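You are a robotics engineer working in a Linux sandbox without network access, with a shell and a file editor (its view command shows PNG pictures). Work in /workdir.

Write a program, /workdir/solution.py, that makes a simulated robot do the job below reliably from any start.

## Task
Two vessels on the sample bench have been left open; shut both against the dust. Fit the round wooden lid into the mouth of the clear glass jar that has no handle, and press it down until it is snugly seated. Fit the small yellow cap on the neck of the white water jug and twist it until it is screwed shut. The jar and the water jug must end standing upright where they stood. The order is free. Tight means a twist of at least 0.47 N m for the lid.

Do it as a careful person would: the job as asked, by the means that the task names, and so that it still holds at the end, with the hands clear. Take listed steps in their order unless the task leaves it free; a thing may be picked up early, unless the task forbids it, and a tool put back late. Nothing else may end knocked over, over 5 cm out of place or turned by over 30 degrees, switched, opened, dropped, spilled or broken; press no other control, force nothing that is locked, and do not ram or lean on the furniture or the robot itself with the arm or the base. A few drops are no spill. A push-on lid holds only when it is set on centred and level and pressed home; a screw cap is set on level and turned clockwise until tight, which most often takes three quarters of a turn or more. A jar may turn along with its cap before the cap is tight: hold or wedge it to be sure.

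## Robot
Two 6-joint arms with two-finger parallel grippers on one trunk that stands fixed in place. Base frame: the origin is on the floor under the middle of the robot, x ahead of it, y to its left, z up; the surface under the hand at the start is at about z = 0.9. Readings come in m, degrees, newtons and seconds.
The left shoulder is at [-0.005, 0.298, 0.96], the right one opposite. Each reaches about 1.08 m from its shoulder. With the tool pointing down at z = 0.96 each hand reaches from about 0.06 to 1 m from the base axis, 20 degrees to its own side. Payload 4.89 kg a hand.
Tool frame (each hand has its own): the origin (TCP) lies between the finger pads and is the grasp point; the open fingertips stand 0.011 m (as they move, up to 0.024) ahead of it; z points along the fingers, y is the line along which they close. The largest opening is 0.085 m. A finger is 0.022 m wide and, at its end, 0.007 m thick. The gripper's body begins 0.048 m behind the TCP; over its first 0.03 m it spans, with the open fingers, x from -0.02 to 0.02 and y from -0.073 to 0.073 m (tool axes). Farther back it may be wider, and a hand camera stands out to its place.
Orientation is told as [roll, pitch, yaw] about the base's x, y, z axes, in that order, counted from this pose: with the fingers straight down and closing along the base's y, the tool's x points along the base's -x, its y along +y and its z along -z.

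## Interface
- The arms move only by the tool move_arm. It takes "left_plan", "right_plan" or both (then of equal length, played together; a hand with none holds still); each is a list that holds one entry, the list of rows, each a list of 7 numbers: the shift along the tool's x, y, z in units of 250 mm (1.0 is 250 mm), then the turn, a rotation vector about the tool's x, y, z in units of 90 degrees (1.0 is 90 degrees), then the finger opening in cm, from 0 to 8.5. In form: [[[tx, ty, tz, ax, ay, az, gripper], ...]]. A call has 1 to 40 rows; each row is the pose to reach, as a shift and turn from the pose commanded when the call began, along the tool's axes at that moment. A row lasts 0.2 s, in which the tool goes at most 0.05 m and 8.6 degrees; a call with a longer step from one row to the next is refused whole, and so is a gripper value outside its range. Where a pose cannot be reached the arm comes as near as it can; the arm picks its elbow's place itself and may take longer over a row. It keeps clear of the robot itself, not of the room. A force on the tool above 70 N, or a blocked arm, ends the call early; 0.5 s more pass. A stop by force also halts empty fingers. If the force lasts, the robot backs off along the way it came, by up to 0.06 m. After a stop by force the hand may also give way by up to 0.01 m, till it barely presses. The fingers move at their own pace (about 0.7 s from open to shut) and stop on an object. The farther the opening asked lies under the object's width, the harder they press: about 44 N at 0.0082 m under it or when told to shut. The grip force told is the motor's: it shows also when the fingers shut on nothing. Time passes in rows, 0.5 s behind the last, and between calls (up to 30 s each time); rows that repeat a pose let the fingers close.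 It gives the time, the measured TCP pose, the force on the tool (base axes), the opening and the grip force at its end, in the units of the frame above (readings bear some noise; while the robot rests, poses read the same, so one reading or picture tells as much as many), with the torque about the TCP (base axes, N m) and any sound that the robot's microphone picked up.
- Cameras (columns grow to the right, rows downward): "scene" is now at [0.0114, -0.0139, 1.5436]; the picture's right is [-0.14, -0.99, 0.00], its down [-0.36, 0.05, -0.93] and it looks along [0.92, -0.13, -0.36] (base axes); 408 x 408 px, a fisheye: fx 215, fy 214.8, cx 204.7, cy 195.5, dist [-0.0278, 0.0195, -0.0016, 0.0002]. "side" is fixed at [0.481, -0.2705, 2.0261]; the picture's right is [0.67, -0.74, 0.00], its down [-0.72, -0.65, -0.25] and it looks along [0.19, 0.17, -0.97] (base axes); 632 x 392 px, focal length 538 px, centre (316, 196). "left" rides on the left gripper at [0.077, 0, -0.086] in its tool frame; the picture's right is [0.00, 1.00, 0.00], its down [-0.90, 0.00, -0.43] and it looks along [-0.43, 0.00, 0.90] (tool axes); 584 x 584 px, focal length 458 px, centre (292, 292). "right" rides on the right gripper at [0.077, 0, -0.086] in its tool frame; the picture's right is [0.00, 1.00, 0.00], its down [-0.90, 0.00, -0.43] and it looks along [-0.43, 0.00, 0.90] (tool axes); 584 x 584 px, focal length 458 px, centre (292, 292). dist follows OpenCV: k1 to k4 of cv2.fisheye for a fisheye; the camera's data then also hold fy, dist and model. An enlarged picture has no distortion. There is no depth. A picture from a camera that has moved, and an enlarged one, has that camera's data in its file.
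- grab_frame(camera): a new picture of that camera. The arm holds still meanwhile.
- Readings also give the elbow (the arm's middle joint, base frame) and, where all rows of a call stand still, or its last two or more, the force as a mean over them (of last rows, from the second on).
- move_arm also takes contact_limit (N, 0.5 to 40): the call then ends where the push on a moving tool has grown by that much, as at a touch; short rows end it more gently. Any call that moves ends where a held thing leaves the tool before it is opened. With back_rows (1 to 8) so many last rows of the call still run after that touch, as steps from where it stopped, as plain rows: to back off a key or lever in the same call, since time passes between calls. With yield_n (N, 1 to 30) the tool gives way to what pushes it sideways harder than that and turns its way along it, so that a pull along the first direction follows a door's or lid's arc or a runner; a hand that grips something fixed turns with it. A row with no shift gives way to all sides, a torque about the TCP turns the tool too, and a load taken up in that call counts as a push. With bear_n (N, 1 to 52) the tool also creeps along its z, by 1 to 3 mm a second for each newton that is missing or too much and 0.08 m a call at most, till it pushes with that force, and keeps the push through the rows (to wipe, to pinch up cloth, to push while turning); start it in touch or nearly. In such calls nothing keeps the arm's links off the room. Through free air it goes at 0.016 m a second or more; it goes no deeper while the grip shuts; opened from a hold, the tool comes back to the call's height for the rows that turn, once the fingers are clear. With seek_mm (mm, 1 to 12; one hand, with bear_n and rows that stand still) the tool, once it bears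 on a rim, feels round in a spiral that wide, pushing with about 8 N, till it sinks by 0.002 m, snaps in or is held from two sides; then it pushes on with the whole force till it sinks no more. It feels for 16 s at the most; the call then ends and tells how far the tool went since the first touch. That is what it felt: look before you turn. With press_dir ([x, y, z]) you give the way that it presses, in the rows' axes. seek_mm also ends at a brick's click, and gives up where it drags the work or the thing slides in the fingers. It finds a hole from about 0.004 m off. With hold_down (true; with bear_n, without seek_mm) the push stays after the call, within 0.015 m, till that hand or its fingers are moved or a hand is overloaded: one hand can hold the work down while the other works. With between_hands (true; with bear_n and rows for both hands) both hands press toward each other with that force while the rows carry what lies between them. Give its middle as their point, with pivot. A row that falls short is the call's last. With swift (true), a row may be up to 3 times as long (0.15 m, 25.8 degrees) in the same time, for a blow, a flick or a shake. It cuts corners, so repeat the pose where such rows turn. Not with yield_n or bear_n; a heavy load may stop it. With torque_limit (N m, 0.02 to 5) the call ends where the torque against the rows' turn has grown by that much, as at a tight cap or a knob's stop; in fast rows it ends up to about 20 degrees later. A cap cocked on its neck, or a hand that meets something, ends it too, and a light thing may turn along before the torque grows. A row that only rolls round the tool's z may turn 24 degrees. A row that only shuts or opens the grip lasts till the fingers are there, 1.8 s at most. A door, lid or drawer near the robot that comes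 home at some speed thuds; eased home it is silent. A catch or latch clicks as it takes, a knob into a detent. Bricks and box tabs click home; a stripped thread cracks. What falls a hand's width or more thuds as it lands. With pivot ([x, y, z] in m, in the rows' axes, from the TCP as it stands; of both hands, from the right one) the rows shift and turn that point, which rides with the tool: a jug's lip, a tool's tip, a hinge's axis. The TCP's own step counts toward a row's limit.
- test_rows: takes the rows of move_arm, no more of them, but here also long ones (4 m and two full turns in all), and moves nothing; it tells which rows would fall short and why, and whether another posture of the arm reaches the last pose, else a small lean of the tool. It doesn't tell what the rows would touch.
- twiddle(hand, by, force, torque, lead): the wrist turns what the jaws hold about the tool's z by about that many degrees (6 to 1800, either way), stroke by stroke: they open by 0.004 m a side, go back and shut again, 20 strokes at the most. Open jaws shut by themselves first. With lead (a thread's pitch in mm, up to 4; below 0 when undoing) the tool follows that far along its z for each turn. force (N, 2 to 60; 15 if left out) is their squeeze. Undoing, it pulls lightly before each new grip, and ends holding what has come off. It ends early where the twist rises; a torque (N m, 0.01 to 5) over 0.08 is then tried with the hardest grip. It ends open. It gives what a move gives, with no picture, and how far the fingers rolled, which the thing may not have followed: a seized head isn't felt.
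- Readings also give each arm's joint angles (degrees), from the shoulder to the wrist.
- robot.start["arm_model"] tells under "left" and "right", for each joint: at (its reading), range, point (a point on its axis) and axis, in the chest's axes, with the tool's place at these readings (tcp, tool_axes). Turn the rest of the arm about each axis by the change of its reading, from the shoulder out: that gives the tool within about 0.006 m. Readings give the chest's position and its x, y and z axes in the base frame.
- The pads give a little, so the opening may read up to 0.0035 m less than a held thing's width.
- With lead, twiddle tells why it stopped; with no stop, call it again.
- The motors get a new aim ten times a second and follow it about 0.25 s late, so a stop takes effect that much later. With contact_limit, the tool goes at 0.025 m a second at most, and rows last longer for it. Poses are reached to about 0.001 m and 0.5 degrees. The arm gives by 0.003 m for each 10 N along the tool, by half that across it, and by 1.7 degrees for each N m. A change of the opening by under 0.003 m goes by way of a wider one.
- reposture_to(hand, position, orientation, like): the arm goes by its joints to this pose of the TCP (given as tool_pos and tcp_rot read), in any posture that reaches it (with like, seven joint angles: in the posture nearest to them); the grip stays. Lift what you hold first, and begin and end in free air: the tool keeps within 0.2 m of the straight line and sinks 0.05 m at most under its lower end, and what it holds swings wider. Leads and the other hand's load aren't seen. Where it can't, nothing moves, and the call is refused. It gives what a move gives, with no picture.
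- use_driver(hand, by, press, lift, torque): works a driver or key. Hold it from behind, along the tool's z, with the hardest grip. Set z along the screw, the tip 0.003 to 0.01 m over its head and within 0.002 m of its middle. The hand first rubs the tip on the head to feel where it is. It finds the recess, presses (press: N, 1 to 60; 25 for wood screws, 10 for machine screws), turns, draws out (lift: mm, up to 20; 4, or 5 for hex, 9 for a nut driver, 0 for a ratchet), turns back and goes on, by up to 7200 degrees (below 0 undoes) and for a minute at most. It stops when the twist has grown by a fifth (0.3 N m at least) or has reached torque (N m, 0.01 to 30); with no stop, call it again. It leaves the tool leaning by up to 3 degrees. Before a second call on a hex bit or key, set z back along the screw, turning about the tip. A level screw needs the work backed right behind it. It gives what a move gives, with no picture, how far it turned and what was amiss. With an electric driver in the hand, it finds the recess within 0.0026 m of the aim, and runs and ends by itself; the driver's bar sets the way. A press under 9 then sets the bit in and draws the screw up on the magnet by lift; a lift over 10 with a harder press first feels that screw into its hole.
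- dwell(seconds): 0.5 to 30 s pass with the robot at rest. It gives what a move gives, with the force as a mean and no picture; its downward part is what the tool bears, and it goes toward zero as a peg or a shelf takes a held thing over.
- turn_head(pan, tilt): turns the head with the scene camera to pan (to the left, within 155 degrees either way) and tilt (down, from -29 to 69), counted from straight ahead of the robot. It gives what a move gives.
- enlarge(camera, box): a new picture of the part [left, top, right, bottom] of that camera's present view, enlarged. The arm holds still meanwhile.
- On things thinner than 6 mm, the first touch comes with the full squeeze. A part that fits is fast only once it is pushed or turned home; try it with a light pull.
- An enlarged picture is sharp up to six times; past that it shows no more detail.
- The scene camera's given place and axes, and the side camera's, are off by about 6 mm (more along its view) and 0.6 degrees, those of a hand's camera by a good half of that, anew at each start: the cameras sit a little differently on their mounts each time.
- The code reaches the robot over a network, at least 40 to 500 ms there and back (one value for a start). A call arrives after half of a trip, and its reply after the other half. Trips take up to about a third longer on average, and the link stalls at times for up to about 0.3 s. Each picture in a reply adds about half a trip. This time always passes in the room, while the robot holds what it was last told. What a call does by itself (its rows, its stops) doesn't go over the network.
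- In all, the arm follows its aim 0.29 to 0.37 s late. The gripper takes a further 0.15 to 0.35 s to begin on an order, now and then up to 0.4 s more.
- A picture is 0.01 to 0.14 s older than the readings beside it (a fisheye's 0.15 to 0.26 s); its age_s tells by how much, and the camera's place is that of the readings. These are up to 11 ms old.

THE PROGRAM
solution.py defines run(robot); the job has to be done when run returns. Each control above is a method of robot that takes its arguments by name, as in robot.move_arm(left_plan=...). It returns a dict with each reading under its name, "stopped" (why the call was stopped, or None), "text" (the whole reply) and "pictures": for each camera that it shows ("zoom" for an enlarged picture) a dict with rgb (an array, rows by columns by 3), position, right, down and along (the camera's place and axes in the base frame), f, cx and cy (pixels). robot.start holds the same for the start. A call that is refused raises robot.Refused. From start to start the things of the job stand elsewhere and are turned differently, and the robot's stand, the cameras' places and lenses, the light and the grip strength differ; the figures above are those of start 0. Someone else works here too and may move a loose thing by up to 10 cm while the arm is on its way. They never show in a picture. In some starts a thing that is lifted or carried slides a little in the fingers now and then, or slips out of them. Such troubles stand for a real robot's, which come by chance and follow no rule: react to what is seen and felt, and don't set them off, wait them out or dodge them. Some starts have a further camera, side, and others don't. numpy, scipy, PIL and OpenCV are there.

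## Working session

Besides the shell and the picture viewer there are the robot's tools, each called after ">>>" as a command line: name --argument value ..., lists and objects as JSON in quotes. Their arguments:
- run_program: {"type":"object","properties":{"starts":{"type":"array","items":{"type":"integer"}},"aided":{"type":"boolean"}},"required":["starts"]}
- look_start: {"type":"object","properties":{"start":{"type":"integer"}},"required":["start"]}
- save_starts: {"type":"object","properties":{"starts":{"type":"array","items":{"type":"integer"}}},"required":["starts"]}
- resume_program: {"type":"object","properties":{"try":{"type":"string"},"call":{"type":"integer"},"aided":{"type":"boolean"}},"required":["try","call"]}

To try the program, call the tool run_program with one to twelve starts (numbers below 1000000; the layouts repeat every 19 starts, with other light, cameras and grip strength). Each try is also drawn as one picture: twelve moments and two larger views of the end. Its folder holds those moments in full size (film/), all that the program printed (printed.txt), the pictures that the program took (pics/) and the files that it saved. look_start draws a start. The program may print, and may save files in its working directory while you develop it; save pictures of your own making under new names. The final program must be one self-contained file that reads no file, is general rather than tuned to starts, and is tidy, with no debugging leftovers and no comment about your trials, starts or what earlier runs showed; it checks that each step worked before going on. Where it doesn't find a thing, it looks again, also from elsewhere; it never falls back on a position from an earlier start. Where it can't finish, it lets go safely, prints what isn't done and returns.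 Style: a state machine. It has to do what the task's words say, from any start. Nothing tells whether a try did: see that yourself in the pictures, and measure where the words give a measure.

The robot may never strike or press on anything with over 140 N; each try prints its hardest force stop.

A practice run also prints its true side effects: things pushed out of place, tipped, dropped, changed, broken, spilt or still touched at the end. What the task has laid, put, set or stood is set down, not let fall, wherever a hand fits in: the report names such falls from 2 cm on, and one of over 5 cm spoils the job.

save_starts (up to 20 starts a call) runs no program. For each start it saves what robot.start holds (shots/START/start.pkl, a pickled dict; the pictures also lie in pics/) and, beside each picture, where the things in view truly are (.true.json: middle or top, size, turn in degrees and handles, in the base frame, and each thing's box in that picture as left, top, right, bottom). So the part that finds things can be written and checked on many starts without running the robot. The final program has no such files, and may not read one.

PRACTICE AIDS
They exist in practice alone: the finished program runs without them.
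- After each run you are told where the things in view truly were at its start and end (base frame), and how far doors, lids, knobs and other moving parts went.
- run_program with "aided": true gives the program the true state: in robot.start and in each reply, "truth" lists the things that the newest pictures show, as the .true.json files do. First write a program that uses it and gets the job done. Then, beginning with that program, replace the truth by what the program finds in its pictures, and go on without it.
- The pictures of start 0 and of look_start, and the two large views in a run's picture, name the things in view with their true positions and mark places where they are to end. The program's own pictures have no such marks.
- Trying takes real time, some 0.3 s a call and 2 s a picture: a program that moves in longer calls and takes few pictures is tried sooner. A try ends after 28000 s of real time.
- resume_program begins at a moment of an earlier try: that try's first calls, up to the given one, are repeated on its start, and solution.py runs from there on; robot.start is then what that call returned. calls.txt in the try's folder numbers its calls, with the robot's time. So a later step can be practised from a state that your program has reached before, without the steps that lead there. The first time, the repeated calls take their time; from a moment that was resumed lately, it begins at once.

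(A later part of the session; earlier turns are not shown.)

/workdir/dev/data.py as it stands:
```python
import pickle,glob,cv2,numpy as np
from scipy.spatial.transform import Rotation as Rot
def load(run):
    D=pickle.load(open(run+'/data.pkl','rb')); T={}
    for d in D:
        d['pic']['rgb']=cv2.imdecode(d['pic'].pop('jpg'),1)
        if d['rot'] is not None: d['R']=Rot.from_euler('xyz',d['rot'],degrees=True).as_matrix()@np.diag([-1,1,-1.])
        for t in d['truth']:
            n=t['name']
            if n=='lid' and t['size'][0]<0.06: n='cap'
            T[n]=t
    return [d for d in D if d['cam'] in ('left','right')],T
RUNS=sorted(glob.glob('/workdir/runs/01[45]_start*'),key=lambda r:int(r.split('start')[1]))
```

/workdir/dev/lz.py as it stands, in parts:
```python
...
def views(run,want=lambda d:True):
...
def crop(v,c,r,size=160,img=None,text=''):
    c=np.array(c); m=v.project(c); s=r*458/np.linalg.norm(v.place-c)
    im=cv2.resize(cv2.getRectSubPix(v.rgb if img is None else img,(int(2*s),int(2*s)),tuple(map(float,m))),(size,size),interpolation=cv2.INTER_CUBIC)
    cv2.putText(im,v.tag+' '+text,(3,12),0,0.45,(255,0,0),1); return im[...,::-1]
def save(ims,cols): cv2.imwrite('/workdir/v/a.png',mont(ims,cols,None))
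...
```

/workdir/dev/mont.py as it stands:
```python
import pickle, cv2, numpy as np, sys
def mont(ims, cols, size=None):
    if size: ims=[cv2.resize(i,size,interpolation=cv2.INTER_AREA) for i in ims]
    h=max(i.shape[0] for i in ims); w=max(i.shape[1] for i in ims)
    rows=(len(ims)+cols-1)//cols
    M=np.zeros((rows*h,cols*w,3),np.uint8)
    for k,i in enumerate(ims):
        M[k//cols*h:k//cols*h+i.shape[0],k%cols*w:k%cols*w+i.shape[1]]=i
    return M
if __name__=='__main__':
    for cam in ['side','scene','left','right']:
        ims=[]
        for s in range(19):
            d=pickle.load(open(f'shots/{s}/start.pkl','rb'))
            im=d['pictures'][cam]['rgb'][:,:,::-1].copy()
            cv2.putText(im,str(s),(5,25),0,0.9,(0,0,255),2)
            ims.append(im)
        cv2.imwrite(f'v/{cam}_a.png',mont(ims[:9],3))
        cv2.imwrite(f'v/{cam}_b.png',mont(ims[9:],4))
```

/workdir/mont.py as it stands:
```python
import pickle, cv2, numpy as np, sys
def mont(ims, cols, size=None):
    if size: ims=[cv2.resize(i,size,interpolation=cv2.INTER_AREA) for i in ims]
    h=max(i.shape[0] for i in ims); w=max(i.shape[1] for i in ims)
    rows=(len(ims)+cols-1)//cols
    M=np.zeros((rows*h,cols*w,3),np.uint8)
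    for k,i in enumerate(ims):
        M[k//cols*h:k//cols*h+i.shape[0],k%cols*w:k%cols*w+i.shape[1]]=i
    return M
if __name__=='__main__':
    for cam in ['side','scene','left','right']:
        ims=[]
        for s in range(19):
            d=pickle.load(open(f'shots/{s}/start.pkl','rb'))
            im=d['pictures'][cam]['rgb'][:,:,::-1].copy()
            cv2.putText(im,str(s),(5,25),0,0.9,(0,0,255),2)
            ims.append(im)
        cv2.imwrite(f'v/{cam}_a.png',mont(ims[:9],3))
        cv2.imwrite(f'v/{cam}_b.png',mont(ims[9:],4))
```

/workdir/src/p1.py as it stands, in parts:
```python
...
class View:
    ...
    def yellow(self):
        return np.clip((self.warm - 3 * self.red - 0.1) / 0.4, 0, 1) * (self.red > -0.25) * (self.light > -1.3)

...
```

```bash
cd /workdir; tail -c +29001 src/p4.py; cat dev/hook.py dev/lz.py build.sh xb.sh
```

```text
             break
            self.check_grip()
            arms.unload("right")
            places["jug"] = arms.pose("right").point(pivot)[:2]
            arms.set_opening(["right"], CAP_OPENING)
            if snug:
                return self.tighten_cap
            arms.go(*({"right": around_cap(places["jug"], CAP_SEAT, yaw, lean)} for yaw in range(last, first + 1, 5)))
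            self.close_on_cap()
        raise Trouble("the cap turned without drawing tight")

    def tighten_cap(self):
        """Presses both fingertips on the cap's top, which also pins the jug, and turns till the twist is there."""
        arms, places = self.arms, self.room.places

        def on_top(yaw, lean):
            opening = TWIST_OPENING - 0.165 * np.cos(np.radians(lean)) / self.grip_force
            return Pose.putting(lowest_edge(opening, lean), at(places["jug"], CAP_SEAT + CAP_HEIGHT), yaw, lean, opening)

        swings = {lean: self.swing(lambda yaw: on_top(yaw, lean)) for lean in (20, 30, 40)}
        lean = max(swings, key=lambda lean: min(np.subtract(*swings[lean]), 60) - lean)
        first, last = swings[lean]
        first = min(first, max(Arm.bearing("right", places["jug"]) + 25, last + 50))
        if not self.over_jug(on_top(first, lean)):
            return self.again(self.tighten_cap, "the jug kept moving")
        pose = on_top(first, lean)
        if abs(self.touch_top("right", pose)) > 0.006:
            raise Trouble("the cap does not sit on the jug's neck")
        tips = lowest_edge(pose.opening, lean)
        middle = arms.pose("right").point(tips)
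        for force in (25, 48, TWIST_FORCE, TWIST_FORCE):
            self.twist(tips, middle, force, 0)
        twists = [0.0]
        while arms.aim["right"].angles[2] > last and arms.pose("right").opening < TWIST_OPENING + 0.0045:
            twists.append(self.twist(tips, middle, TWIST_FORCE, 5))
            if twists[-1] > TIGHT + 0.07 or max(twists) > max(twists[-1], 0.4):
                break
        arms.unload("right")
        arms.rise(["right"], pose.place[2] + 0.04)
        self.best_twists.append(max(twists))
        if max(self.best_twists) < max(TIGHT - 0.015 * (len(self.best_twists) - 1), 0.5):
            return self.again(self.tighten_cap if max(twists) > SNUG else self.run_cap_down,
                              f"its twist came to only {max(self.best_twists):.2f} N m")
        self.done.add("cap")
        return self.next_task

    def twist(self, tips, middle, force, turn):
        """One step of pressing and turning, with the fingertips kept level and across the cap; gives the twist."""
        arms = self.arms
        pose = arms.pose("right")
        across = heading(pose.angles[2] + 90)
        shift = ((arms.force("right") - force * UP) * (0.0002, 0.0002, 0.0005)
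                 + 0.6 * ((middle - pose.point(tips)) @ across) * across)
        if arms.adjust("right", tips, shift, (-0.7 * pose.angles[0], 0, -turn), rate=3, rest=0 if turn else 2):
            raise Trouble("the hand was stopped while it pressed on the cap")
        return arms.torque("right", tips)[2]


def run(robot):
    Job(robot).run()


# ---- development hook
import pickle as _pk, traceback as _tb, time as _time, functools as _ft
_LOG=open('log.txt','w'); _DATA=[]; _T={}
np.set_printoptions(precision=4,suppress=True,linewidth=200)
def _log(*a): print(*a,file=_LOG,flush=True)
def _say(*a): print(*a); _log(*a)
def _truth(r):
    o={}
    for t in r.get('truth') or []:
        n={'sample jar':'jar','deionised water jug':'jug'}.get(t['name'],t['name'])
        if n=='lid' and t['size'][0]<0.06: n='cap'
        if n in ('jar','jug','lid','cap'): o[n]=t
    return o
class _R:
    def __init__(s,r): s._r=r; s.start=r.start; s.Refused=r.Refused; s.last=r.start; s.n=0; _T.update(_truth(r.start))
    def __getattr__(s,k):
        def f(**kw):
            r=getattr(s._r,k)(**kw); s.n+=1
            if k=='grab_frame':
                h=kw['camera']; p=dict(r['pictures'][h]); p['jpg']=cv2.imencode('.png',p.pop('rgb'))[1]; l=s.last; t=_truth(r); _T.update(t)
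                _DATA.append(dict(tag=str(s.n),state=_T.get('state'),cam=h,pic=p,truth=r.get('truth') or [],pos=l[h+'_tool_pos'],rot=l[h+'_tcp_rot'],w=l[h+'_width'],all={x:l[x] for x in l if x.endswith(('_pos','_rot','_width'))}))
                _log('  #%d look'%s.n,h,*['%s %s y%s t%s'%(n,x['centre'],x['yaw'],x['tilt']) for n,x in t.items()])
            elif 'left_tool_pos' in r:
                s.last=r; ex=[l[:110] for l in r['text'].split('\n') if not l.startswith(('clock','left','right','chest','head'))]
                _log('  #%d t%.0f'%(s.n,r['clock']),*['%s %s %s F%s T%s w%s g%s'%(h[0].upper(),r[h+'_tool_pos'],r[h+'_tcp_rot'],r[h+'_contact_force'],r[h+'_ft_torque'],r[h+'_width'],r[h+'_grip_force']) for h in HANDS if h+'_plan' in kw],ex or '')
                for l in ex:
                    if 'heard' in l or 'left the' in l: _say('   #%d'%s.n,l)
            return r
        return f
def _wrap(cls,name,after):
    f=getattr(cls,name)
    @_ft.wraps(f)
    def g(self,*a,**k):
        r=f(self,*a,**k); after(self,a,r); return r
    setattr(cls,name,g)
def _state(name):
    f=getattr(Job,name)
    def g(self):
        _T['state']=name; _log('==',name,'#%d'%self.arms.robot.n); print(name+'#%d'%self.arms.robot.n,end=' ')
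        return f(self)
    setattr(Job,name,g)
for _n,_f in list(vars(Job).items()):
    if callable(_f) and _f.__code__.co_argcount==1 and _n not in ('run','open_tasks','squeeze','check_grip','look_past_cap','next_task','jar_axis','close_on_cap','find_jug'): _state(_n)
def _e(n,p): return np.round((p[:2]-_T[n]['centre'][:2])*1000,1) if n in _T else np.round(p,4)
_wrap(Job,'spot',lambda s,a,r:_log('   spot',a[0],'moved %.1f'%(r*1000),'err',_e(a[0],s.room.places[a[0]])))
_wrap(Round,'search',lambda s,a,r:_log('   search',s.colour.__name__,'%.3f'%s.heights[0],r[0],'%.2f'%r[1]))
_wrap(Job,'note',lambda s,a,r:_say('\nTROUBLE',a[0]))
_wrap(Job,'again',lambda s,a,r:_say('\nAGAIN',a[1]))
_wrap(Job,'touch_top',lambda s,a,r:_say('(top %.1f)'%(r*1000)))
_wrap(Arms,'feel_in',lambda s,a,r:_say('(seek)'))
_wrap(Grip,'__init__',lambda s,a,r:_log('   grip',s.foot*1000,s.lean,s.seen,s.upside_down))
def _gf(s,a,r):
    c=a[0].pose.point(s.foot)+0.011*UP
    _log('   follow',s.foot*1000,'%.1f'%s.lean,'err',(c-_T['cap']['centre'])*1000 if 'cap' in _T else '')
_wrap(Grip,'follow',_gf)
def _tw(s,a,r):
    _log('   twist %.2f'%r); _T.setdefault('tw',[]).append(round(float(r),2))
_wrap(Job,'twist',_tw)
def run(robot):
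    R=_R(robot); t=_time.process_time()
    for h in HANDS:
        p=dict(robot.start['pictures'][h]); p['jpg']=cv2.imencode('.png',p.pop('rgb'))[1]; l=robot.start
        _DATA.append(dict(tag='0',state='start',cam=h,pic=p,truth=l.get('truth') or [],pos=l[h+'_tool_pos'],rot=l[h+'_tcp_rot'],w=l[h+'_width']))
    try:
        j=Job(R); j.run()
        print('twists',_T.get('tw',[])[-8:],'cpu %.0f'%(_time.process_time()-t))
        _pk.dump({h:c.error for h,c in j.arms.cameras.items()},open('cal.pkl','wb'))
    except Exception:
        _say(_tb.format_exc()[-900:])
    _pk.dump(_DATA,open('data.pkl','wb'))
from vis import *
NM={'sample jar':'jar','deionised water jug':'jug'}
def views(run,want=lambda d:True):
    run=glob.glob('/workdir/runs/'+run+'*')[0] if not run.startswith('/') else run
    D=pickle.load(open(run+'/data.pkl','rb')); E=pickle.load(open(run+'/cal.pkl','rb')); C={}; L={}
    for d in D:
        pose=Pose(d['pos'],d['rot'],d['w'])
        if d['cam'] not in C: C[d['cam']]=Camera(d['pic'],pose); C[d['cam']].error=E[d['cam']]
        T={('cap' if t['name']=='lid' and t['size'][0]<0.06 else NM.get(t['name'],t['name'])):t for t in d['truth']}; L.update(T); d['T']=T
        if not want(d): continue
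        rgb=cv2.imdecode(d['pic']['jpg'],1); v=View(C[d['cam']],pose,rgb); v.rgb=rgb; v.T=T; v.L=dict(L); v.state=d['state']; v.hand=d['cam']; v.n=int(d['tag']); v.tag=run.split('start')[1]+d['cam'][0]+d['tag']
        if 'all' in d:
            o=HANDS[d['cam']=='left']; P=Arm(o,Pose(d['all'][o+'_tool_pos'],d['all'][o+'_tcp_rot'],d['all'][o+'_width'])).hand_points()
            if ((P-v.place)@v.axes[2]).min()>0.02: v.hide(P)
        yield v
def crop(v,c,r,size=160,img=None,text=''):
    c=np.array(c); m=v.project(c); s=r*458/np.linalg.norm(v.place-c)
    im=cv2.resize(cv2.getRectSubPix(v.rgb if img is None else img,(int(2*s),int(2*s)),tuple(map(float,m))),(size,size),interpolation=cv2.INTER_CUBIC)
    cv2.putText(im,v.tag+' '+text,(3,12),0,0.45,(255,0,0),1); return im[...,::-1]
def save(ims,cols): cv2.imwrite('/workdir/v/a.png',mont(ims,cols,None))
NEW=('030_start57','030_start58','037_start60','037_start61','037_start62','037_start65')
#!/bin/bash
cd /workdir; cat src/p[0-9].py > solution.py; [ "$1" = final ] || cat dev/hook.py >> solution.py; python3 -m py_compile solution.py
#!/bin/bash
cd /workdir; cat src/p[0-9].py dev/xbase.py dev/$1.py > solution.py; python3 -m py_compile solution.py
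```

```bash
cd /workdir; ls runs | tr '\n' ' '; echo; cat dev/vis.py | head -40; cat dev/g4.py; sed -n 1,400p runs/037_start61/log.txt | awk '/== grasp_lid/{f=1} f' | head -90 | cut -c1-250
```

```text
002_start0 003_start2 004_start2 005_start2 006_start2 007_start2 008_start9 009_start2 010_start2 011_start2 012_start2 013_start19 013_start22 014_start38 014_start39 014_start40 014_start41 014_start42 014_start43 014_start44 014_start45 014_start46 014_start47 015_start48 015_start49 015_start50 015_start51 015_start52 015_start53 015_start54 015_start55 015_start56 016_start40 017_start0 017_start2 018_start2 019_start2 020_start2 021_start2 022_start2 023_start2 024_start2 025_start2 026_start2 027_start2 028_start2 029_start2 030_start57 030_start58 031_start57 032_start57 033_start57 034_start57 035_start57 036_start2 037_start60 037_start61 037_start62 037_start65 
import glob
exec(''.join(open(f).read() for f in sorted(glob.glob('/workdir/src/p[0-9].py'))))
from data import load,RUNS
from mont import mont
import time,sys
np.set_printoptions(precision=2,suppress=True,linewidth=160)
import pickle
def mkall(D):
    C={}; V=[]
    for d in D:
        pose=Pose(d['pos'],d['rot'],d['w'])
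        if d['cam'] not in C: C[d['cam']]=Camera(d['pic'],pose)
        v=View(C[d['cam']],pose,d['pic']['rgb']); v.rgb=d['pic']['rgb']; v.hand=d['cam']; v.tag=d['cam'][0]+d['tag']; V.append(v)
    return C,V
def cal(run):
    D,T=load(run); C,V=mkall(D); E=pickle.load(open('/workdir/dev/cal.pkl','rb'))[run]
    for h in C: C[h].error=E[h]
    return V,T
from lz import *
im=np.full((700,1400,3),255,np.uint8)
def plot(x0,a,b,col,sa,sb,oa,ob):
    for u,w in zip(a,b): cv2.circle(im,(int(x0+oa+u*sa),int(ob-w*sb)),1,col,-1)
def take(v,P):
    px=v.project(P); ok=sample(v.open,px)>0.9
    return [sample(c,px)[ok] for c in (v.light,v.warm,v.red)]
def doit(v,T):
    if 'cap' in T and T['cap']['tilt'] in (0,180):
        c=np.array(T['cap']['centre']); tw=v.place-c; a=np.degrees(np.arctan2(tw[1],tw[0]))
        l,w,r=take(v,c+0.011*UP+0.014*circle(6)); plot(0,r,w-r,(0,170,200),700,280,250,620)
        if np.hypot(*tw[:2])>0.6*tw[2]:
            l,w,r=take(v,np.array([c+0.024*heading(a+k) for k in (-40,0,40)])); plot(0,r,w-r,(0,0,255),700,280,250,620)
    if 'lid' in T:
        c=np.array(T['lid']['centre']); tw=v.place-c; a=np.degrees(np.arctan2(tw[1],tw[0]))
        l,w,r=take(v,c+0.012*UP+0.03*circle(4)); plot(0,r,w-r,(255,0,0),700,280,250,620)
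        if np.hypot(*tw[:2])>0.6*tw[2]:
            l,w,r=take(v,np.array([c+0.004*UP+0.05*heading(a+k) for k in (-40,0,40)])); plot(0,r,w-r,(255,0,255),700,280,250,620)
    if 'jug' in T and np.linalg.norm(v.place-T['jug']['centre'])<0.45 and v.state in ('find_things','hover_cap') and ('cap' not in T or T['cap']['centre'][2]<1.0 or T['cap']['centre'][2]>1.145):
        c=at(T['jug']['centre'],MOUTH_TOP)
        l,w,r=take(v,c+0.019*circle(12)); plot(700,w,l,(0,0,0),600,300,450,150)
        tw=v.place-c; a=np.degrees(np.arctan2(tw[1],tw[0]))
        l,w,r=take(v,np.array([c+0.024*heading(a+k) for k in (-50,-20,20,50)])); plot(700,w,l,(0,200,0),600,300,450,150)
for run in RUNS:
    V,T=cal(run); T={NM.get(k,k):t for k,t in T.items()}
    for v in V: v.state='x'; doit(v,T)
for run in NEW+('017_start0','017_start2'):
    for v in views(run,lambda d:int(d['tag'])<(520 if run=='037_start61' else 260)): doit(v,v.T)
for k in np.arange(-0.2,0.7,0.2): cv2.putText(im,'%.1f'%k,(int(250+k*700),690),0,0.4,(0,0,0))
for k in np.arange(0,2.2,0.25): cv2.putText(im,'%.2f'%k,(0,int(620-k*280)),0,0.4,(0,0,0))
for k in np.arange(-0.6,0.4,0.2): cv2.putText(im,'%.1f'%k,(int(1150+k*600),690),0,0.4,(0,0,0))
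for k in np.arange(-1.75,0.5,0.25): cv2.putText(im,'%.2f'%k,(700,int(150-k*300)),0,0.4,(0,0,0))
cv2.imwrite('../v/a.png',im)
== grasp_lid #26
  #27 t80 L [0.4993, 0.276, 1.006] [-0.2, -11.8, -107.2] F[0.0, -0.1, 0.9] T[-0.07, 0.02, -0.04] w0.0501 g0.1 R [0.4598, 0.1467, 1.0043] [0.3, -11.9, 72.3] F[0.4, -0.8, -0.2] T[0.01, -0.02, 0.02] w0.0506 g0.1 
  #28 look left jar [0.634, 0.173, 0.982] y170.0 t0 jug [0.704, -0.102, 0.999] y76.0 t0 lid [0.48, 0.211, 0.913] y90.0 t0 cap [0.44, -0.1, 0.911] y90.0 t0
  #29 look right jar [0.634, 0.173, 0.982] y170.0 t0 jug [0.704, -0.102, 0.999] y76.0 t0 lid [0.48, 0.211, 0.913] y90.0 t0 cap [0.44, -0.1, 0.911] y90.0 t0
   search lid_colour 0.908 [0.4809 0.2121] 0.49
  #30 t84 L [0.4994, 0.2746, 0.9557] [0.3, -12.1, -107.6] F[-0.7, 0.3, 1.4] T[-0.02, 0.01, 0.02] w0.0501 g0.0 R [0.4592, 0.1482, 0.9559] [-0.2, -12.0, 72.4] F[0.4, 0.0, 0.1] T[-0.01, 0.0, -0.01] w0.0506 g0.0 
  #31 t87 L [0.4997, 0.2737, 0.9355] [0.3, -12.1, -107.6] F[-0.5, -0.2, -0.5] T[-0.03, -0.02, 0.01] w0.0501 g0.0 R [0.4611, 0.1494, 0.9362] [-0.2, -12.0, 72.9] F[-0.2, 0.1, 0.2] T[-0.01, 0.0, -0.04] w0.0506 g0.1 
  #32 t90 L [0.4976, 0.2655, 0.9363] [-0.1, -11.8, -107.4] F[3.4, 5.8, 0.5] T[0.12, -0.04, 0.05] w0.0504 g1.1 R [0.4635, 0.1574, 0.9358] [0.0, -11.6, 72.6] F[-3.4, -7.1, 1.3] T[-0.12, 0.04, 0.09] w0.0507 g2.0 
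  #33 t91 L [0.4978, 0.2647, 0.9358] [-0.1, -11.7, -107.5] F[2.9, 9.3, -0.1] T[0.14, -0.03, -0.03] w0.0504 g1.2 R [0.4635, 0.157, 0.9358] [0.0, -11.6, 72.6] F[-3.7, -9.2, 1.3] T[-0.1, 0.08, 0.06] w0.051 g1.3 
  #34 t93 L [0.4981, 0.2648, 0.9363] [-0.1, -11.6, -107.5] F[4.4, 11.5, -0.3] T[0.18, -0.08, -0.02] w0.051 g2.1 R [0.4637, 0.1576, 0.9358] [0.0, -11.4, 72.5] F[-3.6, -12.4, 1.4] T[-0.18, 0.02, 0.04] w0.051 g1.9 
  #35 t99 L [0.498, 0.2648, 1.141] [-0.1, -11.7, -107.4] F[4.9, 10.4, -0.2] T[0.16, -0.06, 0.02] w0.0512 g2.8 R [0.464, 0.1573, 1.1395] [0.2, -11.3, 72.5] F[-4.4, -10.1, -0.7] T[-0.17, 0.05, 0.08] w0.051 g4.7 
== hover_lid #35
  #36 t103 L [0.6484, 0.2278, 1.1411] [-0.1, -11.5, -107.3] F[-0.9, 1.5, -0.1] T[0.01, -0.03, -0.01] w0.0503 g1.3 R [0.6141, 0.1198, 1.1405] [0.1, -11.4, 72.4] F[-0.5, -0.7, 0.2] T[-0.06, 0.04, -0.03] w0.0508 g1.3 ['stopped in row 18 (right hand): th
   #36 stopped in row 18 (right hand): the held thing left the tool; the commanded pose is now the measured one

TROUBLE the lid slipped from the hands
== let_go #36
  #37 t105 L [0.6491, 0.2269, 1.17] [-0.2, -11.5, -107.3] F[1.5, 3.2, -0.4] T[0.06, 0.0, 0.01] w0.0503 g1.0 R [0.615, 0.1188, 1.1703] [0.1, -11.4, 72.4] F[-1.0, -3.9, -0.1] T[-0.05, 0.02, -0.01] w0.0508 g0.6 
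== survey #37
  #38 t109 L [0.4201, 0.1407, 1.2705] [-0.1, -8.1, 0.1] F[0.8, 0.0, 0.7] T[0.03, 0.01, -0.03] w0.0853 g0.0 R [0.5393, -0.2199, 1.2782] [0.3, -14.0, -0.1] F[0.4, -0.2, -0.1] T[0.01, 0.03, 0.02] w0.0853 g0.0 
  #39 look left jar [0.634, 0.173, 0.982] y171.0 t0 jug [0.704, -0.102, 0.999] y76.0 t0 lid [0.636, 0.169, 1.073] y88.0 t14 cap [0.44, -0.1, 0.911] y90.0 t0
  #40 look right jar [0.634, 0.173, 0.982] y171.0 t0 jug [0.704, -0.102, 0.999] y76.0 t0 lid [0.636, 0.169, 1.073] y88.0 t14 cap [0.44, -0.1, 0.911] y90.0 t0
  #41 t114 L [0.5396, 0.1499, 1.27] [0.1, 20.2, 54.8] F[-0.1, 0.4, 0.8] T[-0.02, 0.01, -0.01] w0.0853 g0.0 R [0.5704, -0.2209, 1.2803] [-0.3, 14.8, -55.0] F[0.7, 0.4, 0.3] T[0.04, -0.01, 0.0] w0.0853 g0.0 
  #42 look left jar [0.634, 0.173, 0.982] y171.0 t0 jug [0.704, -0.102, 0.999] y76.0 t0 lid [0.636, 0.169, 1.073] y88.0 t14 cap [0.44, -0.1, 0.911] y90.0 t0
  #43 look right jar [0.634, 0.173, 0.982] y171.0 t0 jug [0.704, -0.102, 0.999] y76.0 t0 lid [0.636, 0.169, 1.073] y88.0 t14 cap [0.44, -0.1, 0.911] y90.0 t0
  #44 t120 L [0.5306, 0.28, 1.2694] [0.0, -0.1, -74.9] F[0.4, -0.1, 0.4] T[0.01, -0.02, 0.0] w0.0853 g0.1 R [0.5997, -0.3091, 1.2701] [-0.1, -0.1, 75.0] F[0.1, 0.5, 0.7] T[0.01, -0.01, 0.02] w0.0853 g0.1 
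  #45 look left jar [0.634, 0.173, 0.982] y171.0 t0 jug [0.704, -0.102, 0.999] y76.0 t0 lid [0.636, 0.169, 1.073] y88.0 t14 cap [0.44, -0.1, 0.911] y90.0 t0
  #46 look right jar [0.634, 0.173, 0.982] y171.0 t0 jug [0.704, -0.102, 0.999] y76.0 t0 lid [0.636, 0.169, 1.073] y88.0 t14 cap [0.44, -0.1, 0.911] y90.0 t0
== find_things #46
   search shade 0.900 [0.6337 0.1713] 0.54
   search shade 0.900 [ 0.6093 -0.3043] 0.68
   search yellow 0.900 [ 0.4407 -0.1014] 0.42
   search lid_colour 0.908 [ 1.0516 -0.3343] 0.10
   search lid_colour 1.064 [0.6363 0.1693] 0.44
  #47 t132 L [0.3588, 0.3604, 1.241] [0.0, 0.0, 0.2] F[-0.4, -0.8, -0.6] T[-0.02, -0.01, -0.01] w0.0853 g0.1 
  #48 t135 R [0.6827, -0.1003, 1.2466] [-0.1, -0.1, -3.0] F[0.2, -0.1, -0.1] T[-0.01, 0.04, 0.02] w0.0853 g0.0 
  #49 look right jar [0.634, 0.173, 0.982] y171.0 t0 jug [0.704, -0.102, 0.999] y76.0 t0 lid [0.636, 0.169, 1.073] y88.0 t14 cap [0.44, -0.1, 0.911] y90.0 t0
  #50 t139 R [0.6868, -0.1059, 1.2473] [0.1, -0.2, 56.8] F[0.9, 0.7, 0.2] T[0.03, -0.03, 0.0] w0.0853 g0.1 
  #51 look right jar [0.634, 0.173, 0.982] y171.0 t0 jug [0.704, -0.102, 0.999] y76.0 t0 lid [0.636, 0.169, 1.073] y88.0 t14 cap [0.44, -0.1, 0.911] y90.0 t0
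   search yellow 1.081 [ 0.559 -0.134] 0.02
   search hollow 1.086 [ 0.702  -0.1007] 0.88
== press_lid #51
  #52 t143 R [0.3595, -0.3588, 1.241] [0.1, -0.1, 0.0] F[-0.6, -1.1, -0.4] T[-0.01, -0.06, 0.01] w0.0853 g0.1 
  #53 t146 L [0.6383, 0.1695, 1.1672] [0.1, -14.8, 36.3] F[0.7, 0.6, -0.1] T[-0.01, 0.01, 0.02] w0.0001 g18.4 
  #54 look left jar [0.634, 0.173, 0.982] y171.0 t0 jug [0.704, -0.102, 0.999] y76.0 t0 lid [0.636, 0.169, 1.073] y88.0 t14 cap [0.44, -0.1, 0.911] y90.0 t0
   search lid_colour 1.064 [0.6393 0.172 ] 0.59
   spot jar moved 6.3 err [6.  0.3]
  #55 t149 L [0.6374, 0.1716, 1.1233] [0.1, -15.0, 36.4] F[0.0, 0.1, -0.1] T[0.0, 0.01, -0.01] w0.0001 g18.4 
  #56 t152 L [0.6387, 0.1719, 1.1125] [0.0, -15.0, 36.4] F[0.6, 0.4, -0.2] T[-0.03, -0.01, 0.02] w0.0001 g18.1 ['stopped in row 10 (left hand): the force on the tool changed by as much as was asked; the commanded pose now l']
(top 5.2)
  #57 t153 L [0.6386, 0.1726, 1.1697] [0.0, -15.0, 36.3] F[-0.4, -0.8, 0.3] T[0.0, -0.03, 0.01] w0.0001 g18.0 

AGAIN the lid did not go home in the jar
== centre_lid #57
  #58 t158 L [0.663, 0.2415, 1.1509] [0.3, -12.1, -107.3] F[0.7, -0.8, 0.1] T[0.01, -0.01, -0.01] w0.0505 g0.0 R [0.6166, 0.1047, 1.1491] [0.2, -11.8, 72.6] F[0.8, 0.4, -0.2] T[-0.03, 0.0, -0.01] w0.0502 g0.1 
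  #59 look left jar [0.634, 0.173, 0.982] y171.0 t0 jug [0.704, -0.102, 0.999] y76.0 t0 lid [0.636, 0.169, 1.073] y88.0 t14 cap [0.44, -0.1, 0.911] y90.0 t0
  #60 look right jar [0.634, 0.173, 0.982] y171.0 t0 jug [0.704, -0.102, 0.999] y76.0 t0 lid [0.636, 0.169, 1.073] y88.0 t14 cap [0.44, -0.1, 0.911] y90.0 t0
   search shade 0.900 [0.632  0.1743] 0.67
   spot jar moved 8.0 err [-2.  0.]
  #61 t162 L [0.6538, 0.2412, 1.117] [0.2, -12.1, -107.7] F[-0.4, -0.9, 0.1] T[0.0, -0.02, 0.03] w0.0505 g0.0 R [0.6102, 0.1047, 1.1146] [0.2, -12.0, 72.6] F[0.7, 0.2, -0.2] T[-0.01, 0.04, 0.0] w0.0502 g0.1 
  #62 t164 L [0.6532, 0.2436, 1.094] [0.0, -11.7, -107.7] F[0.6, 0.0, -1.4] T[0.0, -0.01, -0.01] w0.0505 g0.0 R [0.6109, 0.1026, 1.0947] [0.2, -12.0, 72.6] F[0.0, -0.1, 0.2] T[-0.03, -0.01, 0.0] w0.0502 g0.0 
  #63 t168 L [0.6495, 0.2282, 1.0954] [-0.4, -11.5, -107.0] F[1.8, 5.2, -0.4] T[0.09, -0.01, 0.18] w0.0505 g0.4 R [0.6153, 0.1185, 1.0954] [-0.3, -11.6, 72.3] F[-2.4, -6.4, 1.1] T[-0.1, 0.03, -0.11] w0.0508 g1.1 
  #64 t170 L [0.6495, 0.2281, 1.0955] [-0.4, -11.4, -106.8] F[2.5, 7.1, -1.4] T[0.16, -0.05, 0.2] w0.0505 g0.3 R [0.6151, 0.119, 1.0953] [-0.3, -11.6, 72.1] F[-3.5, -8.3, 0.3] T[-0.1, 0.03, -0.2] w0.0513 g1.6 
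  #65 t171 L [0.6491, 0.2278, 1.0955] [-0.3, -11.3, -106.7] F[4.5, 10.3, -0.7] T[0.22, -0.1, 0.3] w0.0509 g1.0 R [0.6153, 0.119, 1.0951] [-0.2, -11.4, 72.2] F[-4.5, -10.3, 0.5] T[-0.11, 0.08, -0.07] w0.0517 g1.9 
  #66 t174 L [0.649, 0.2277, 1.0958] [-0.3, -11.1, -106.5] F[6.0, 13.3, -1.2] T[0.23, -0.07, 0.42] w0.0509 g1.6 R [0.6152, 0.1194, 1.0948] [0.0, -11.3, 72.1] F[-6.6, -13.6, 0.3] T[-0.13, 0.02, -0.16] w0.0517 g5.9 
== release_lid #66
  #67 t176 L [0.647, 0.2232, 1.0952] [-0.1, -12.1, -107.5] F[1.1, -0.5, 0.4] T[0.01, -0.01, -0.02] w0.0849 g0.1 R [0.6158, 0.1235, 1.0954] [-0.1, -12.0, 72.3] F[-0.4, -0.5, -0.7] T[0.01, -0.02, -0.02] w0.085 g0.0 
  #68 t178 L [0.6487, 0.2234, 1.1714] [0.0, -12.1, -107.5] F[0.4, -0.4, -0.2] T[-0.04, 0.01, 0.03] w0.0849 g0.0 R [0.6141, 0.124, 1.1682] [-0.1, -11.9, 72.3] F[-0.3, 0.1, -0.6] T[-0.01, -0.03, 0.01] w0.085 g0.1 
== press_lid #68
  #69 t182 R [0.3604, -0.3607, 1.241] [0.2, -0.2, 0.2] F[-0.1, -0.4, 0.0] T[-0.01, 0.03, 0.0] w0.085 g0.0 
  #70 t187 L [0.6365, 0.1759, 1.1693] [0.0, -14.9, 36.7] F[0.0, 0.3, 0.0] T[0.02, 0.01, 0.0] w0.0 g25.2 
  #71 look left jar [0.632, 0.174, 0.982] y168.0 t0 jug [0.704, -0.102, 0.999] y76.0 t0 lid [0.634, 0.169, 1.074] y81.0 t16 cap [0.44, -0.1, 0.911] y90.0 t0
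   search lid_colour 1.064 [0.6363 0.1714] 0.51
   spot jar moved 5.1 err [ 5.1 -1.9]
  #72 t190 L [0.6358, 0.1763, 1.1239] [0.1, -14.9, 36.6] F[0.5, 0.5, -0.1] T[0.04, 0.03, 0.01] w0.0 g25.0 
  #73 t193 L [0.6348, 0.1753, 1.1125] [0.0, -14.9, 36.6] F[-0.1, -0.1, 0.9] T[-0.02, 0.05, -0.02] w0.0 g25.0 ['stopped in row 11 (left hand): the force on the tool changed by as much as was asked; the commanded pose now l']
(top 5.2)
  #74 t195 L [0.6346, 0.1745, 1.1696] [0.0, -14.9, 36.6] F[0.9, -0.9, -0.3] T[0.01, 0.01, 0.01] w0.0 g25.1 

AGAIN the lid did not go home in the jar
== centre_lid #74
  #75 t200 L [0.659, 0.2416, 1.1507] [0.0, -11.8, -107.2] F[0.1, -0.9, -0.3] T[-0.03, 0.03, 0.01] w0.0496 g0.2 R [0.6142, 0.1033, 1.1516] [0.0, -12.0, 72.7] F[0.3, 0.4, 0.1] T[0.02, 0.02, 0.01] w0.0501 g0.2 
  #76 look left jar [0.632, 0.174, 0.982] y168.0 t0 jug [0.704, -0.102, 0.999] y76.0 t0 lid [0.634, 0.169, 1.074] y81.0 t16 cap [0.44, -0.1, 0.911] y90.0 t0
  #77 look right jar [0.632, 0.174, 0.982] y168.0 t0 jug [0.704, -0.102, 0.999] y76.0 t0 lid [0.634, 0.169, 1.074] y81.0 t16 cap [0.44, -0.1, 0.911] y90.0 t0
   search shade 0.900 [0.63   0.1757] 0.74
   spot jar moved 7.1 err [-1.6  0.5]
  #78 t204 L [0.6523, 0.2437, 1.1149] [0.0, -11.8, -107.6] F[0.1, -0.4, 0.0] T[-0.01, 0.0, -0.02] w0.0496 g0.1 R [0.608, 0.1049, 1.1157] [-0.1, -12.1, 72.7] F[0.1, 0.0, 0.1] T[0.0, -0.02, -0.01] w0.0501 g0.0 
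  #79 t206 L [0.6523, 0.2444, 1.0961] [0.0, -11.8, -107.6] F[-0.5, 0.2, 0.1] T[-0.03, 0.03, -0.01] w0.0496 g0.2 R [0.6089, 0.105, 1.0954] [0.0, -12.1, 72.7] F[1.3, -0.6, -0.5] T[0.0, -0.01, 0.01] w0.0501 g0.1 
  #80 t209 L [0.6474, 0.229, 1.0974] [0.4, -12.0, -107.3] F[1.6, 3.6, 3.6] T[-0.04, -0.13, 0.1] w0.05 g0.4 R [0.6129, 0.1214, 1.0954] [0.0, -11.8, 72.2] F[-1.5, -4.7, -0.3] T[-0.08, 0.03, -0.09] w0.0506 g0.5 
  #81 t211 L [0.6471, 0.2285, 1.0975] [0.4, -11.9, -107.3] F[1.4, 5.0, 3.5] T[-0.03, -0.12, 0.13] w0.05 g1.2 R [0.6136, 0.1219, 1.0955] [0.0, -11.8, 72.2] F[-2.0, -4.6, 1.2] T[-0.05, -0.01, -0.14] w0.0506 g0.2 
```

```bash
cd /workdir; ls runs/037_start61 runs/014_start38; for r in runs/01[3-7]* runs/030* runs/037*; do n=$(grep -c "left the tool" $r/log.txt 2>/dev/null); t=$(grep -c "thud" $r/log.txt 2>/dev/null); echo -n "$(basename $r):$n/$t "; done; echo; for r in runs/01[3-7]* runs/030* runs/037*; do [ -f $r/log.txt ] && awk -v R=$(basename $r) '/^==/{s=$2} /^   #[0-9]+ .*(thud|left the)/{print R,s,$0}' $r/log.txt; done | cut -c1-150 | head -60
```

```text
runs/014_start38:
calls.txt
data.pkl
film.png
printed.txt
solution.py

runs/037_start61:
cal.pkl
calls.txt
data.pkl
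film
film.png
log.txt
pics
printed.txt
solution.py
013_start19:/ 013_start22:/ 014_start38:/ 014_start39:/ 014_start40:/ 014_start41:/ 014_start42:/ 014_start43:/ 014_start44:/ 014_start45:/ 014_start46:/ 014_start47:/ 015_start48:/ 015_start49:/ 015_start50:/ 015_start51:/ 015_start52:/ 015_start53:/ 015_start54:/ 015_start55:/ 015_start56:/ 016_start40:/ 017_start0:2/2 017_start2:2/0 030_start57:6/0 030_start58:4/2 037_start60:0/0 037_start61:8/6 037_start62:2/0 037_start65:2/0 
017_start0 grasp_cap    #66 heard: thud
017_start0 grasp_cap    #66 stopped in row 9 (right hand): the held thing left the tool; the commanded pose is now the measured one
017_start2 tighten_cap    #202 stopped in row 5 (right hand): the held thing left the tool; the commanded pose is now the measured one
030_start57 tighten_cap    #133 stopped in row 6 (right hand): the held thing left the tool; the commanded pose is now the measured one
030_start57 tighten_cap    #153 stopped in row 5 (right hand): the held thing left the tool; the commanded pose is now the measured one
030_start57 tighten_cap    #169 stopped in row 5 (right hand): the held thing left the tool; the commanded pose is now the measured one
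030_start58 hover_cap    #75 heard: thud
030_start58 hover_cap    #75 stopped in row 9 (right hand): the held thing left the tool; the commanded pose is now the measured one
030_start58 tighten_cap    #196 stopped in row 5 (right hand): the held thing left the tool; the commanded pose is now the measured one
037_start61 hover_lid    #36 stopped in row 18 (right hand): the held thing left the tool; the commanded pose is now the measured one
037_start61 set_down    #441 heard: thud
037_start61 set_down    #441 stopped in row 2 (right hand): the held thing left the tool; the commanded pose is now the measured one
037_start61 set_down    #468 heard: thud
037_start61 set_down    #468 stopped in row 20 (right hand): the held thing left the tool; the commanded pose is now the measured one
037_start61 set_down    #787 heard: thud
037_start61 set_down    #787 stopped in row 3 (right hand): the held thing left the tool; the commanded pose is now the measured one
037_start62 tighten_cap    #132 stopped in row 6 (right hand): the held thing left the tool; the commanded pose is now the measured one
037_start65 tighten_cap    #141 stopped in row 5 (right hand): the held thing left the tool; the commanded pose is now the measured one
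```

```bash
cd /workdir; cat runs/037_start61/printed.txt | cut -c1-400 | head -70; tail -30 runs/037_start61/calls.txt | cut -c1-200 | head -5
```

```text
survey#0 find_things#9 reach_for_lid#14 
AGAIN there is no room for both hands at the lid
slide_lid#14 (top -0.5)
reach_for_lid#23 grasp_lid#26 hover_lid#35    #36 stopped in row 18 (right hand): the held thing left the tool; the commanded pose is now the measured one

TROUBLE the lid slipped from the hands
let_go#36 survey#37 find_things#46 press_lid#51 (top 5.2)

AGAIN the lid did not go home in the jar
centre_lid#57 release_lid#66 press_lid#68 (top 5.2)

AGAIN the lid did not go home in the jar
centre_lid#74 
TROUBLE the lid was not felt between the hands
let_go#86 survey#88 find_things#97 look_elsewhere#102 find_things#105 look_elsewhere#110 find_things#113 look_elsewhere#118 find_things#121 look_elsewhere#126 find_things#129 press_lid#134 (top 8.3)

AGAIN the lid did not go home in the jar
centre_lid#140 
TROUBLE the lid was not felt between the hands
let_go#152 survey#153 find_things#162 look_elsewhere#167 find_things#170 look_elsewhere#175 find_things#178 look_elsewhere#183 find_things#186 look_elsewhere#191 find_things#194 press_lid#199 (top 8.4)

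AGAIN the lid did not go home in the jar
centre_lid#205 
TROUBLE the lid was not felt between the hands
let_go#217 survey#218 find_things#227 press_lid#232 (top 4.9)

AGAIN the lid did not go home in the jar
centre_lid#238 
TROUBLE the lid was not felt between the hands
let_go#250 survey#251 find_things#260 look_elsewhere#265 find_things#268 look_elsewhere#273 find_things#276 look_elsewhere#281 find_things#284 look_elsewhere#289 find_things#292 
TROUBLE the lid was not found
let_go#297 survey#297 find_things#306 reach_for_cap#311 grasp_cap#314 
AGAIN the cap kept moving
reach_for_cap#317 grasp_cap#321 
AGAIN the cap kept moving
reach_for_cap#324 grasp_cap#328 hover_cap#335 set_cap#341 (seek)

AGAIN the cap did not go over the jug's neck
hover_cap#344 set_cap#350 (seek)

AGAIN the cap did not go over the jug's neck
hover_cap#353 
AGAIN the jug kept moving
hover_cap#359 
AGAIN the jug kept moving
hover_cap#365 
TROUBLE the jug kept moving
let_go#371 set_down#371 survey#377 find_things#386 reach_for_cap#391 grasp_cap#394 hover_cap#401 
AGAIN the jug kept moving
hover_cap#407 
AGAIN the jug kept moving
hover_cap#413 
AGAIN the jug kept moving
hover_cap#419 set_cap#425 (seek)

AGAIN the cap did not go over the jug's neck
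hover_cap#428 
AGAIN the jug kept moving
hover_cap#432 
AGAIN the jug kept moving
hover_cap#435 
TROUBLE the jug kept moving
let_go#438 set_down#438    #441 heard: thud
   #441 stopped in row 2 (right hand): the held thing left the tool; the commanded pose is now the measured one
survey#443 find_things#452 reach_for_cap#457 grasp_cap#460 
AGAIN the cap could not be taken the right way up
park_cap#467 set_down#467    #468 heard: thud
   #468 stopped in row 20 (right hand): the held thing left the tool; the commanded pose is now the measured one
turn_cap_over#471 reach_for_cap#474 grasp_cap#477 
AGAIN the cap could not be taken the right way up
761 1915.2 s move_arm
762 1915.6 s grab_frame
763 1917.0 s move_arm
764 1917.3 s grab_frame
765 1918.7 s move_arm
```

```bash
cd /workdir; for r in runs/01[3-6]*; do echo "$(basename $r): $(grep -i -E 'thud|left the|slip|drop|fell' $r/printed.txt | cut -c1-110 | head -4 | tr '\n' '|')"; done; sed -n '/== set_down #438/,/== survey/p' runs/037_start61/log.txt | cut -c1-220; grep -A1 -E "^  #(445|46[0-9]|47[0-3]|79[0-1]) look" runs/037_start61/log.txt | grep look | sed 's/jar.*cap/cap/' | cut -c1-120
```

```text
013_start19: 
013_start22: 
014_start38: 
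014_start39: 
014_start40: 
014_start41: 
014_start42: 
014_start43: 
014_start44: 
014_start45: 
014_start46: 
014_start47: 
015_start48: 
015_start49: 
015_start50: 
015_start51: 
015_start52: 
015_start53: 
015_start54: 
015_start55: 
015_start56: 
016_start40: 
== set_down #438
  #439 t1118 R [0.6936, -0.1076, 1.1694] [0.2, -20.5, 26.0] F[-0.3, 0.7, 0.2] T[-0.03, -0.04, -0.02] w0.0472 g29.9 
  #440 t1122 R [0.4437, -0.1097, 1.1698] [-0.1, -22.2, 130.0] F[0.4, 0.5, 0.2] T[-0.01, 0.02, 0.0] w0.0472 g30.1 
  #441 t1126 R [0.4429, -0.1101, 1.11] [-0.1, -22.2, 129.9] F[1.2, 0.7, 0.8] T[0.02, -0.03, -0.01] w0.0 g25.2 ['heard: thud', 'stopped in row 2 (right hand): the held thing left the tool; the commanded pose is now the me
   #441 heard: thud
   #441 stopped in row 2 (right hand): the held thing left the tool; the commanded pose is now the measured one
  #442 t1128 R [0.443, -0.1101, 1.1099] [0.0, -22.2, 129.9] F[-0.4, 0.1, 0.0] T[0.02, -0.03, 0.02] w0.0627 g0.0 
  #443 t1130 R [0.444, -0.1099, 1.1702] [-0.1, -22.2, 129.9] F[-0.8, 0.0, 0.1] T[-0.04, 0.03, 0.0] w0.0627 g0.2 
== survey #443
  #445 look left cap [0.415, -0.085, 0.911] y9.0 t180
  #446 look right cap [0.415, -0.085, 0.911] y9.0 t180
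  #460 look right cap [0.415, -0.085, 0.911] y9.0 t180 lid [0.626, 0.17, 1.075] y84.0 t35
  #463 look right cap [0.415, -0.085, 0.911] y9.0 t180 lid [0.626, 0.17, 1.075] y84.0 t35
  #467 look right cap [0.415, -0.085, 0.911] y8.0 t180 lid [0.626, 0.17, 1.075] y84.0 t35
```

View /workdir/runs/037_start61/film.png

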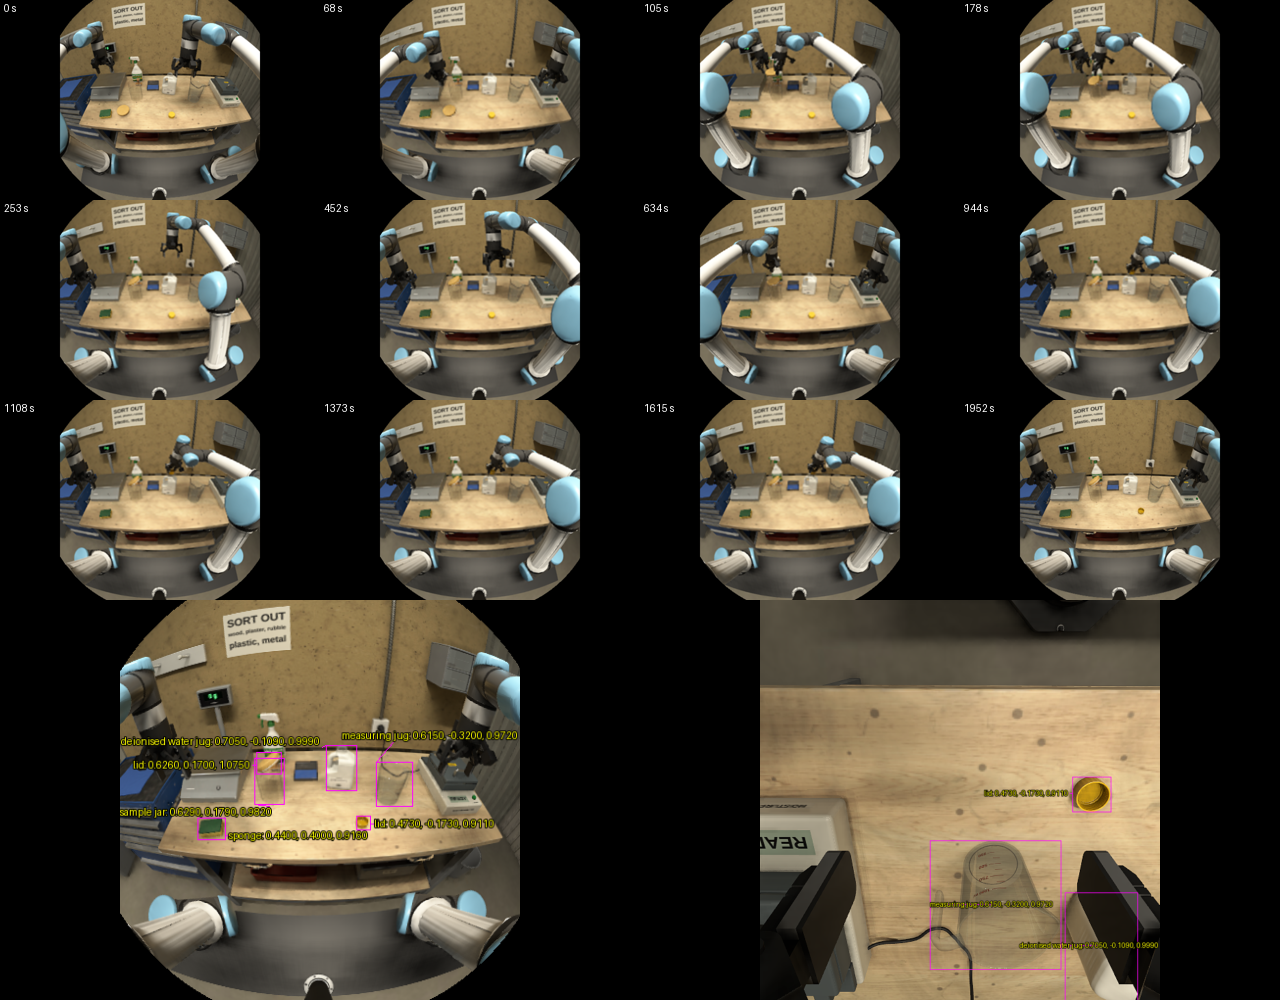

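```bash
cd /workdir/dev; ls ../runs/017_start0; sed -i "s/NEW+('017_start0','017_start2')/NEW/" g4.py; time python3 g4.py
```

```text
cal.pkl
calls.txt
data.pkl
film.png
log.txt
printed.txt
solution.py
real	0m11.125s
user	0m10.859s
sys	0m0.468s
```

View /workdir/v/a.png

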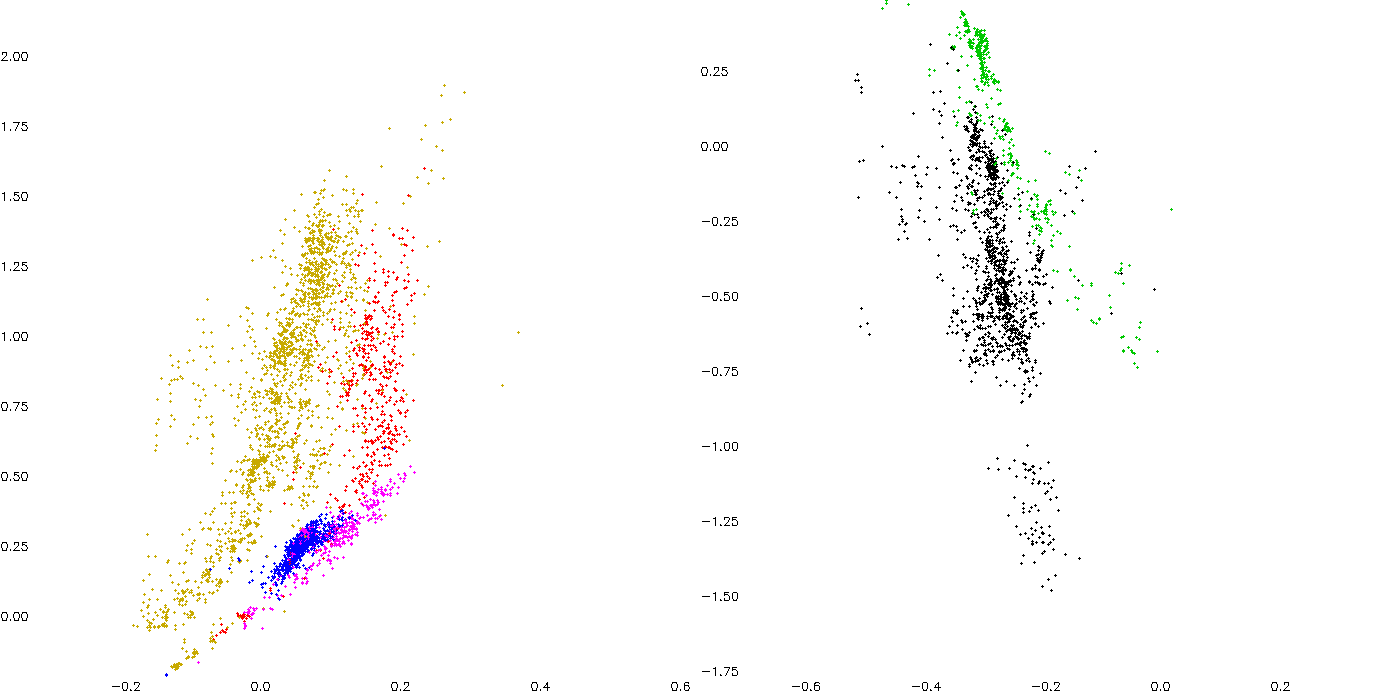

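```bash
cd /workdir; sed -n '/== reach_for_cap #311/,/== hover_cap #335/p' runs/037_start61/log.txt | grep -E "search|spot|look|grip" | sed 's/jar.*cap \[/cap [/' | cut -c1-120; cat > dev/h1.py <<'E'
from lz import *
ims=[]
for v in views('037_start61',lambda d:d['state'] in('grasp_cap','reach_for_cap') and 310<int(d['tag'])<333):
    c=np.array(v.T['cap']['centre'])
    y=np.uint8(255*v.yellow()*v.open); 
    y2=np.uint8(255*np.clip((v.warm-3*v.red-0.12)/0.2,0,1)*v.open)
    ims+=[crop(v,c,0.045,150),crop(v,c,0.045,150,np.dstack([y]*3)),crop(v,c,0.045,150,np.dstack([y2]*3))]
save(ims,9)
E
cd dev; python3 h1.py
```

```text
  #314 look right cap [0.44, -0.1, 0.911] y90.0 t0 lid [0.626, 0.17, 1.075] y84.0 t35
   search yellow 0.900 [ 0.4406 -0.1   ] 0.70
   spot cap moved 0.4 err [0.5 0.3]
  #317 look right cap [0.44, -0.1, 0.911] y90.0 t0 lid [0.626, 0.17, 1.075] y84.0 t35
   search yellow 0.900 [ 0.4346 -0.0933] 0.45
  #321 look right cap [0.44, -0.1, 0.911] y90.0 t0 lid [0.626, 0.17, 1.075] y84.0 t35
   search yellow 0.900 [ 0.4407 -0.0993] 0.76
   spot cap moved 0.2 err [0.4 0.4]
  #324 look right cap [0.44, -0.1, 0.911] y90.0 t0 lid [0.626, 0.17, 1.075] y84.0 t35
   search yellow 0.900 [ 0.4339 -0.0933] 0.43
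  #328 look right cap [0.44, -0.1, 0.911] y90.0 t0 lid [0.626, 0.17, 1.075] y84.0 t35
   search yellow 0.900 [ 0.4407 -0.0993] 0.73
   spot cap moved 0.1 err [0.4 0.6]
  #331 look right cap [0.44, -0.1, 0.911] y90.0 t0 lid [0.626, 0.17, 1.075] y84.0 t35
   search yellow 0.900 [ 0.44   -0.1007] 0.44
  #335 look right cap [0.44, -0.099, 0.911] y90.0 t0 lid [0.626, 0.17, 1.075] y84.0 t35
   grip [ 5.9146 -0.     29.1242] 22.2 [ 4.2617  0.     31.4226 22.0563] False
```

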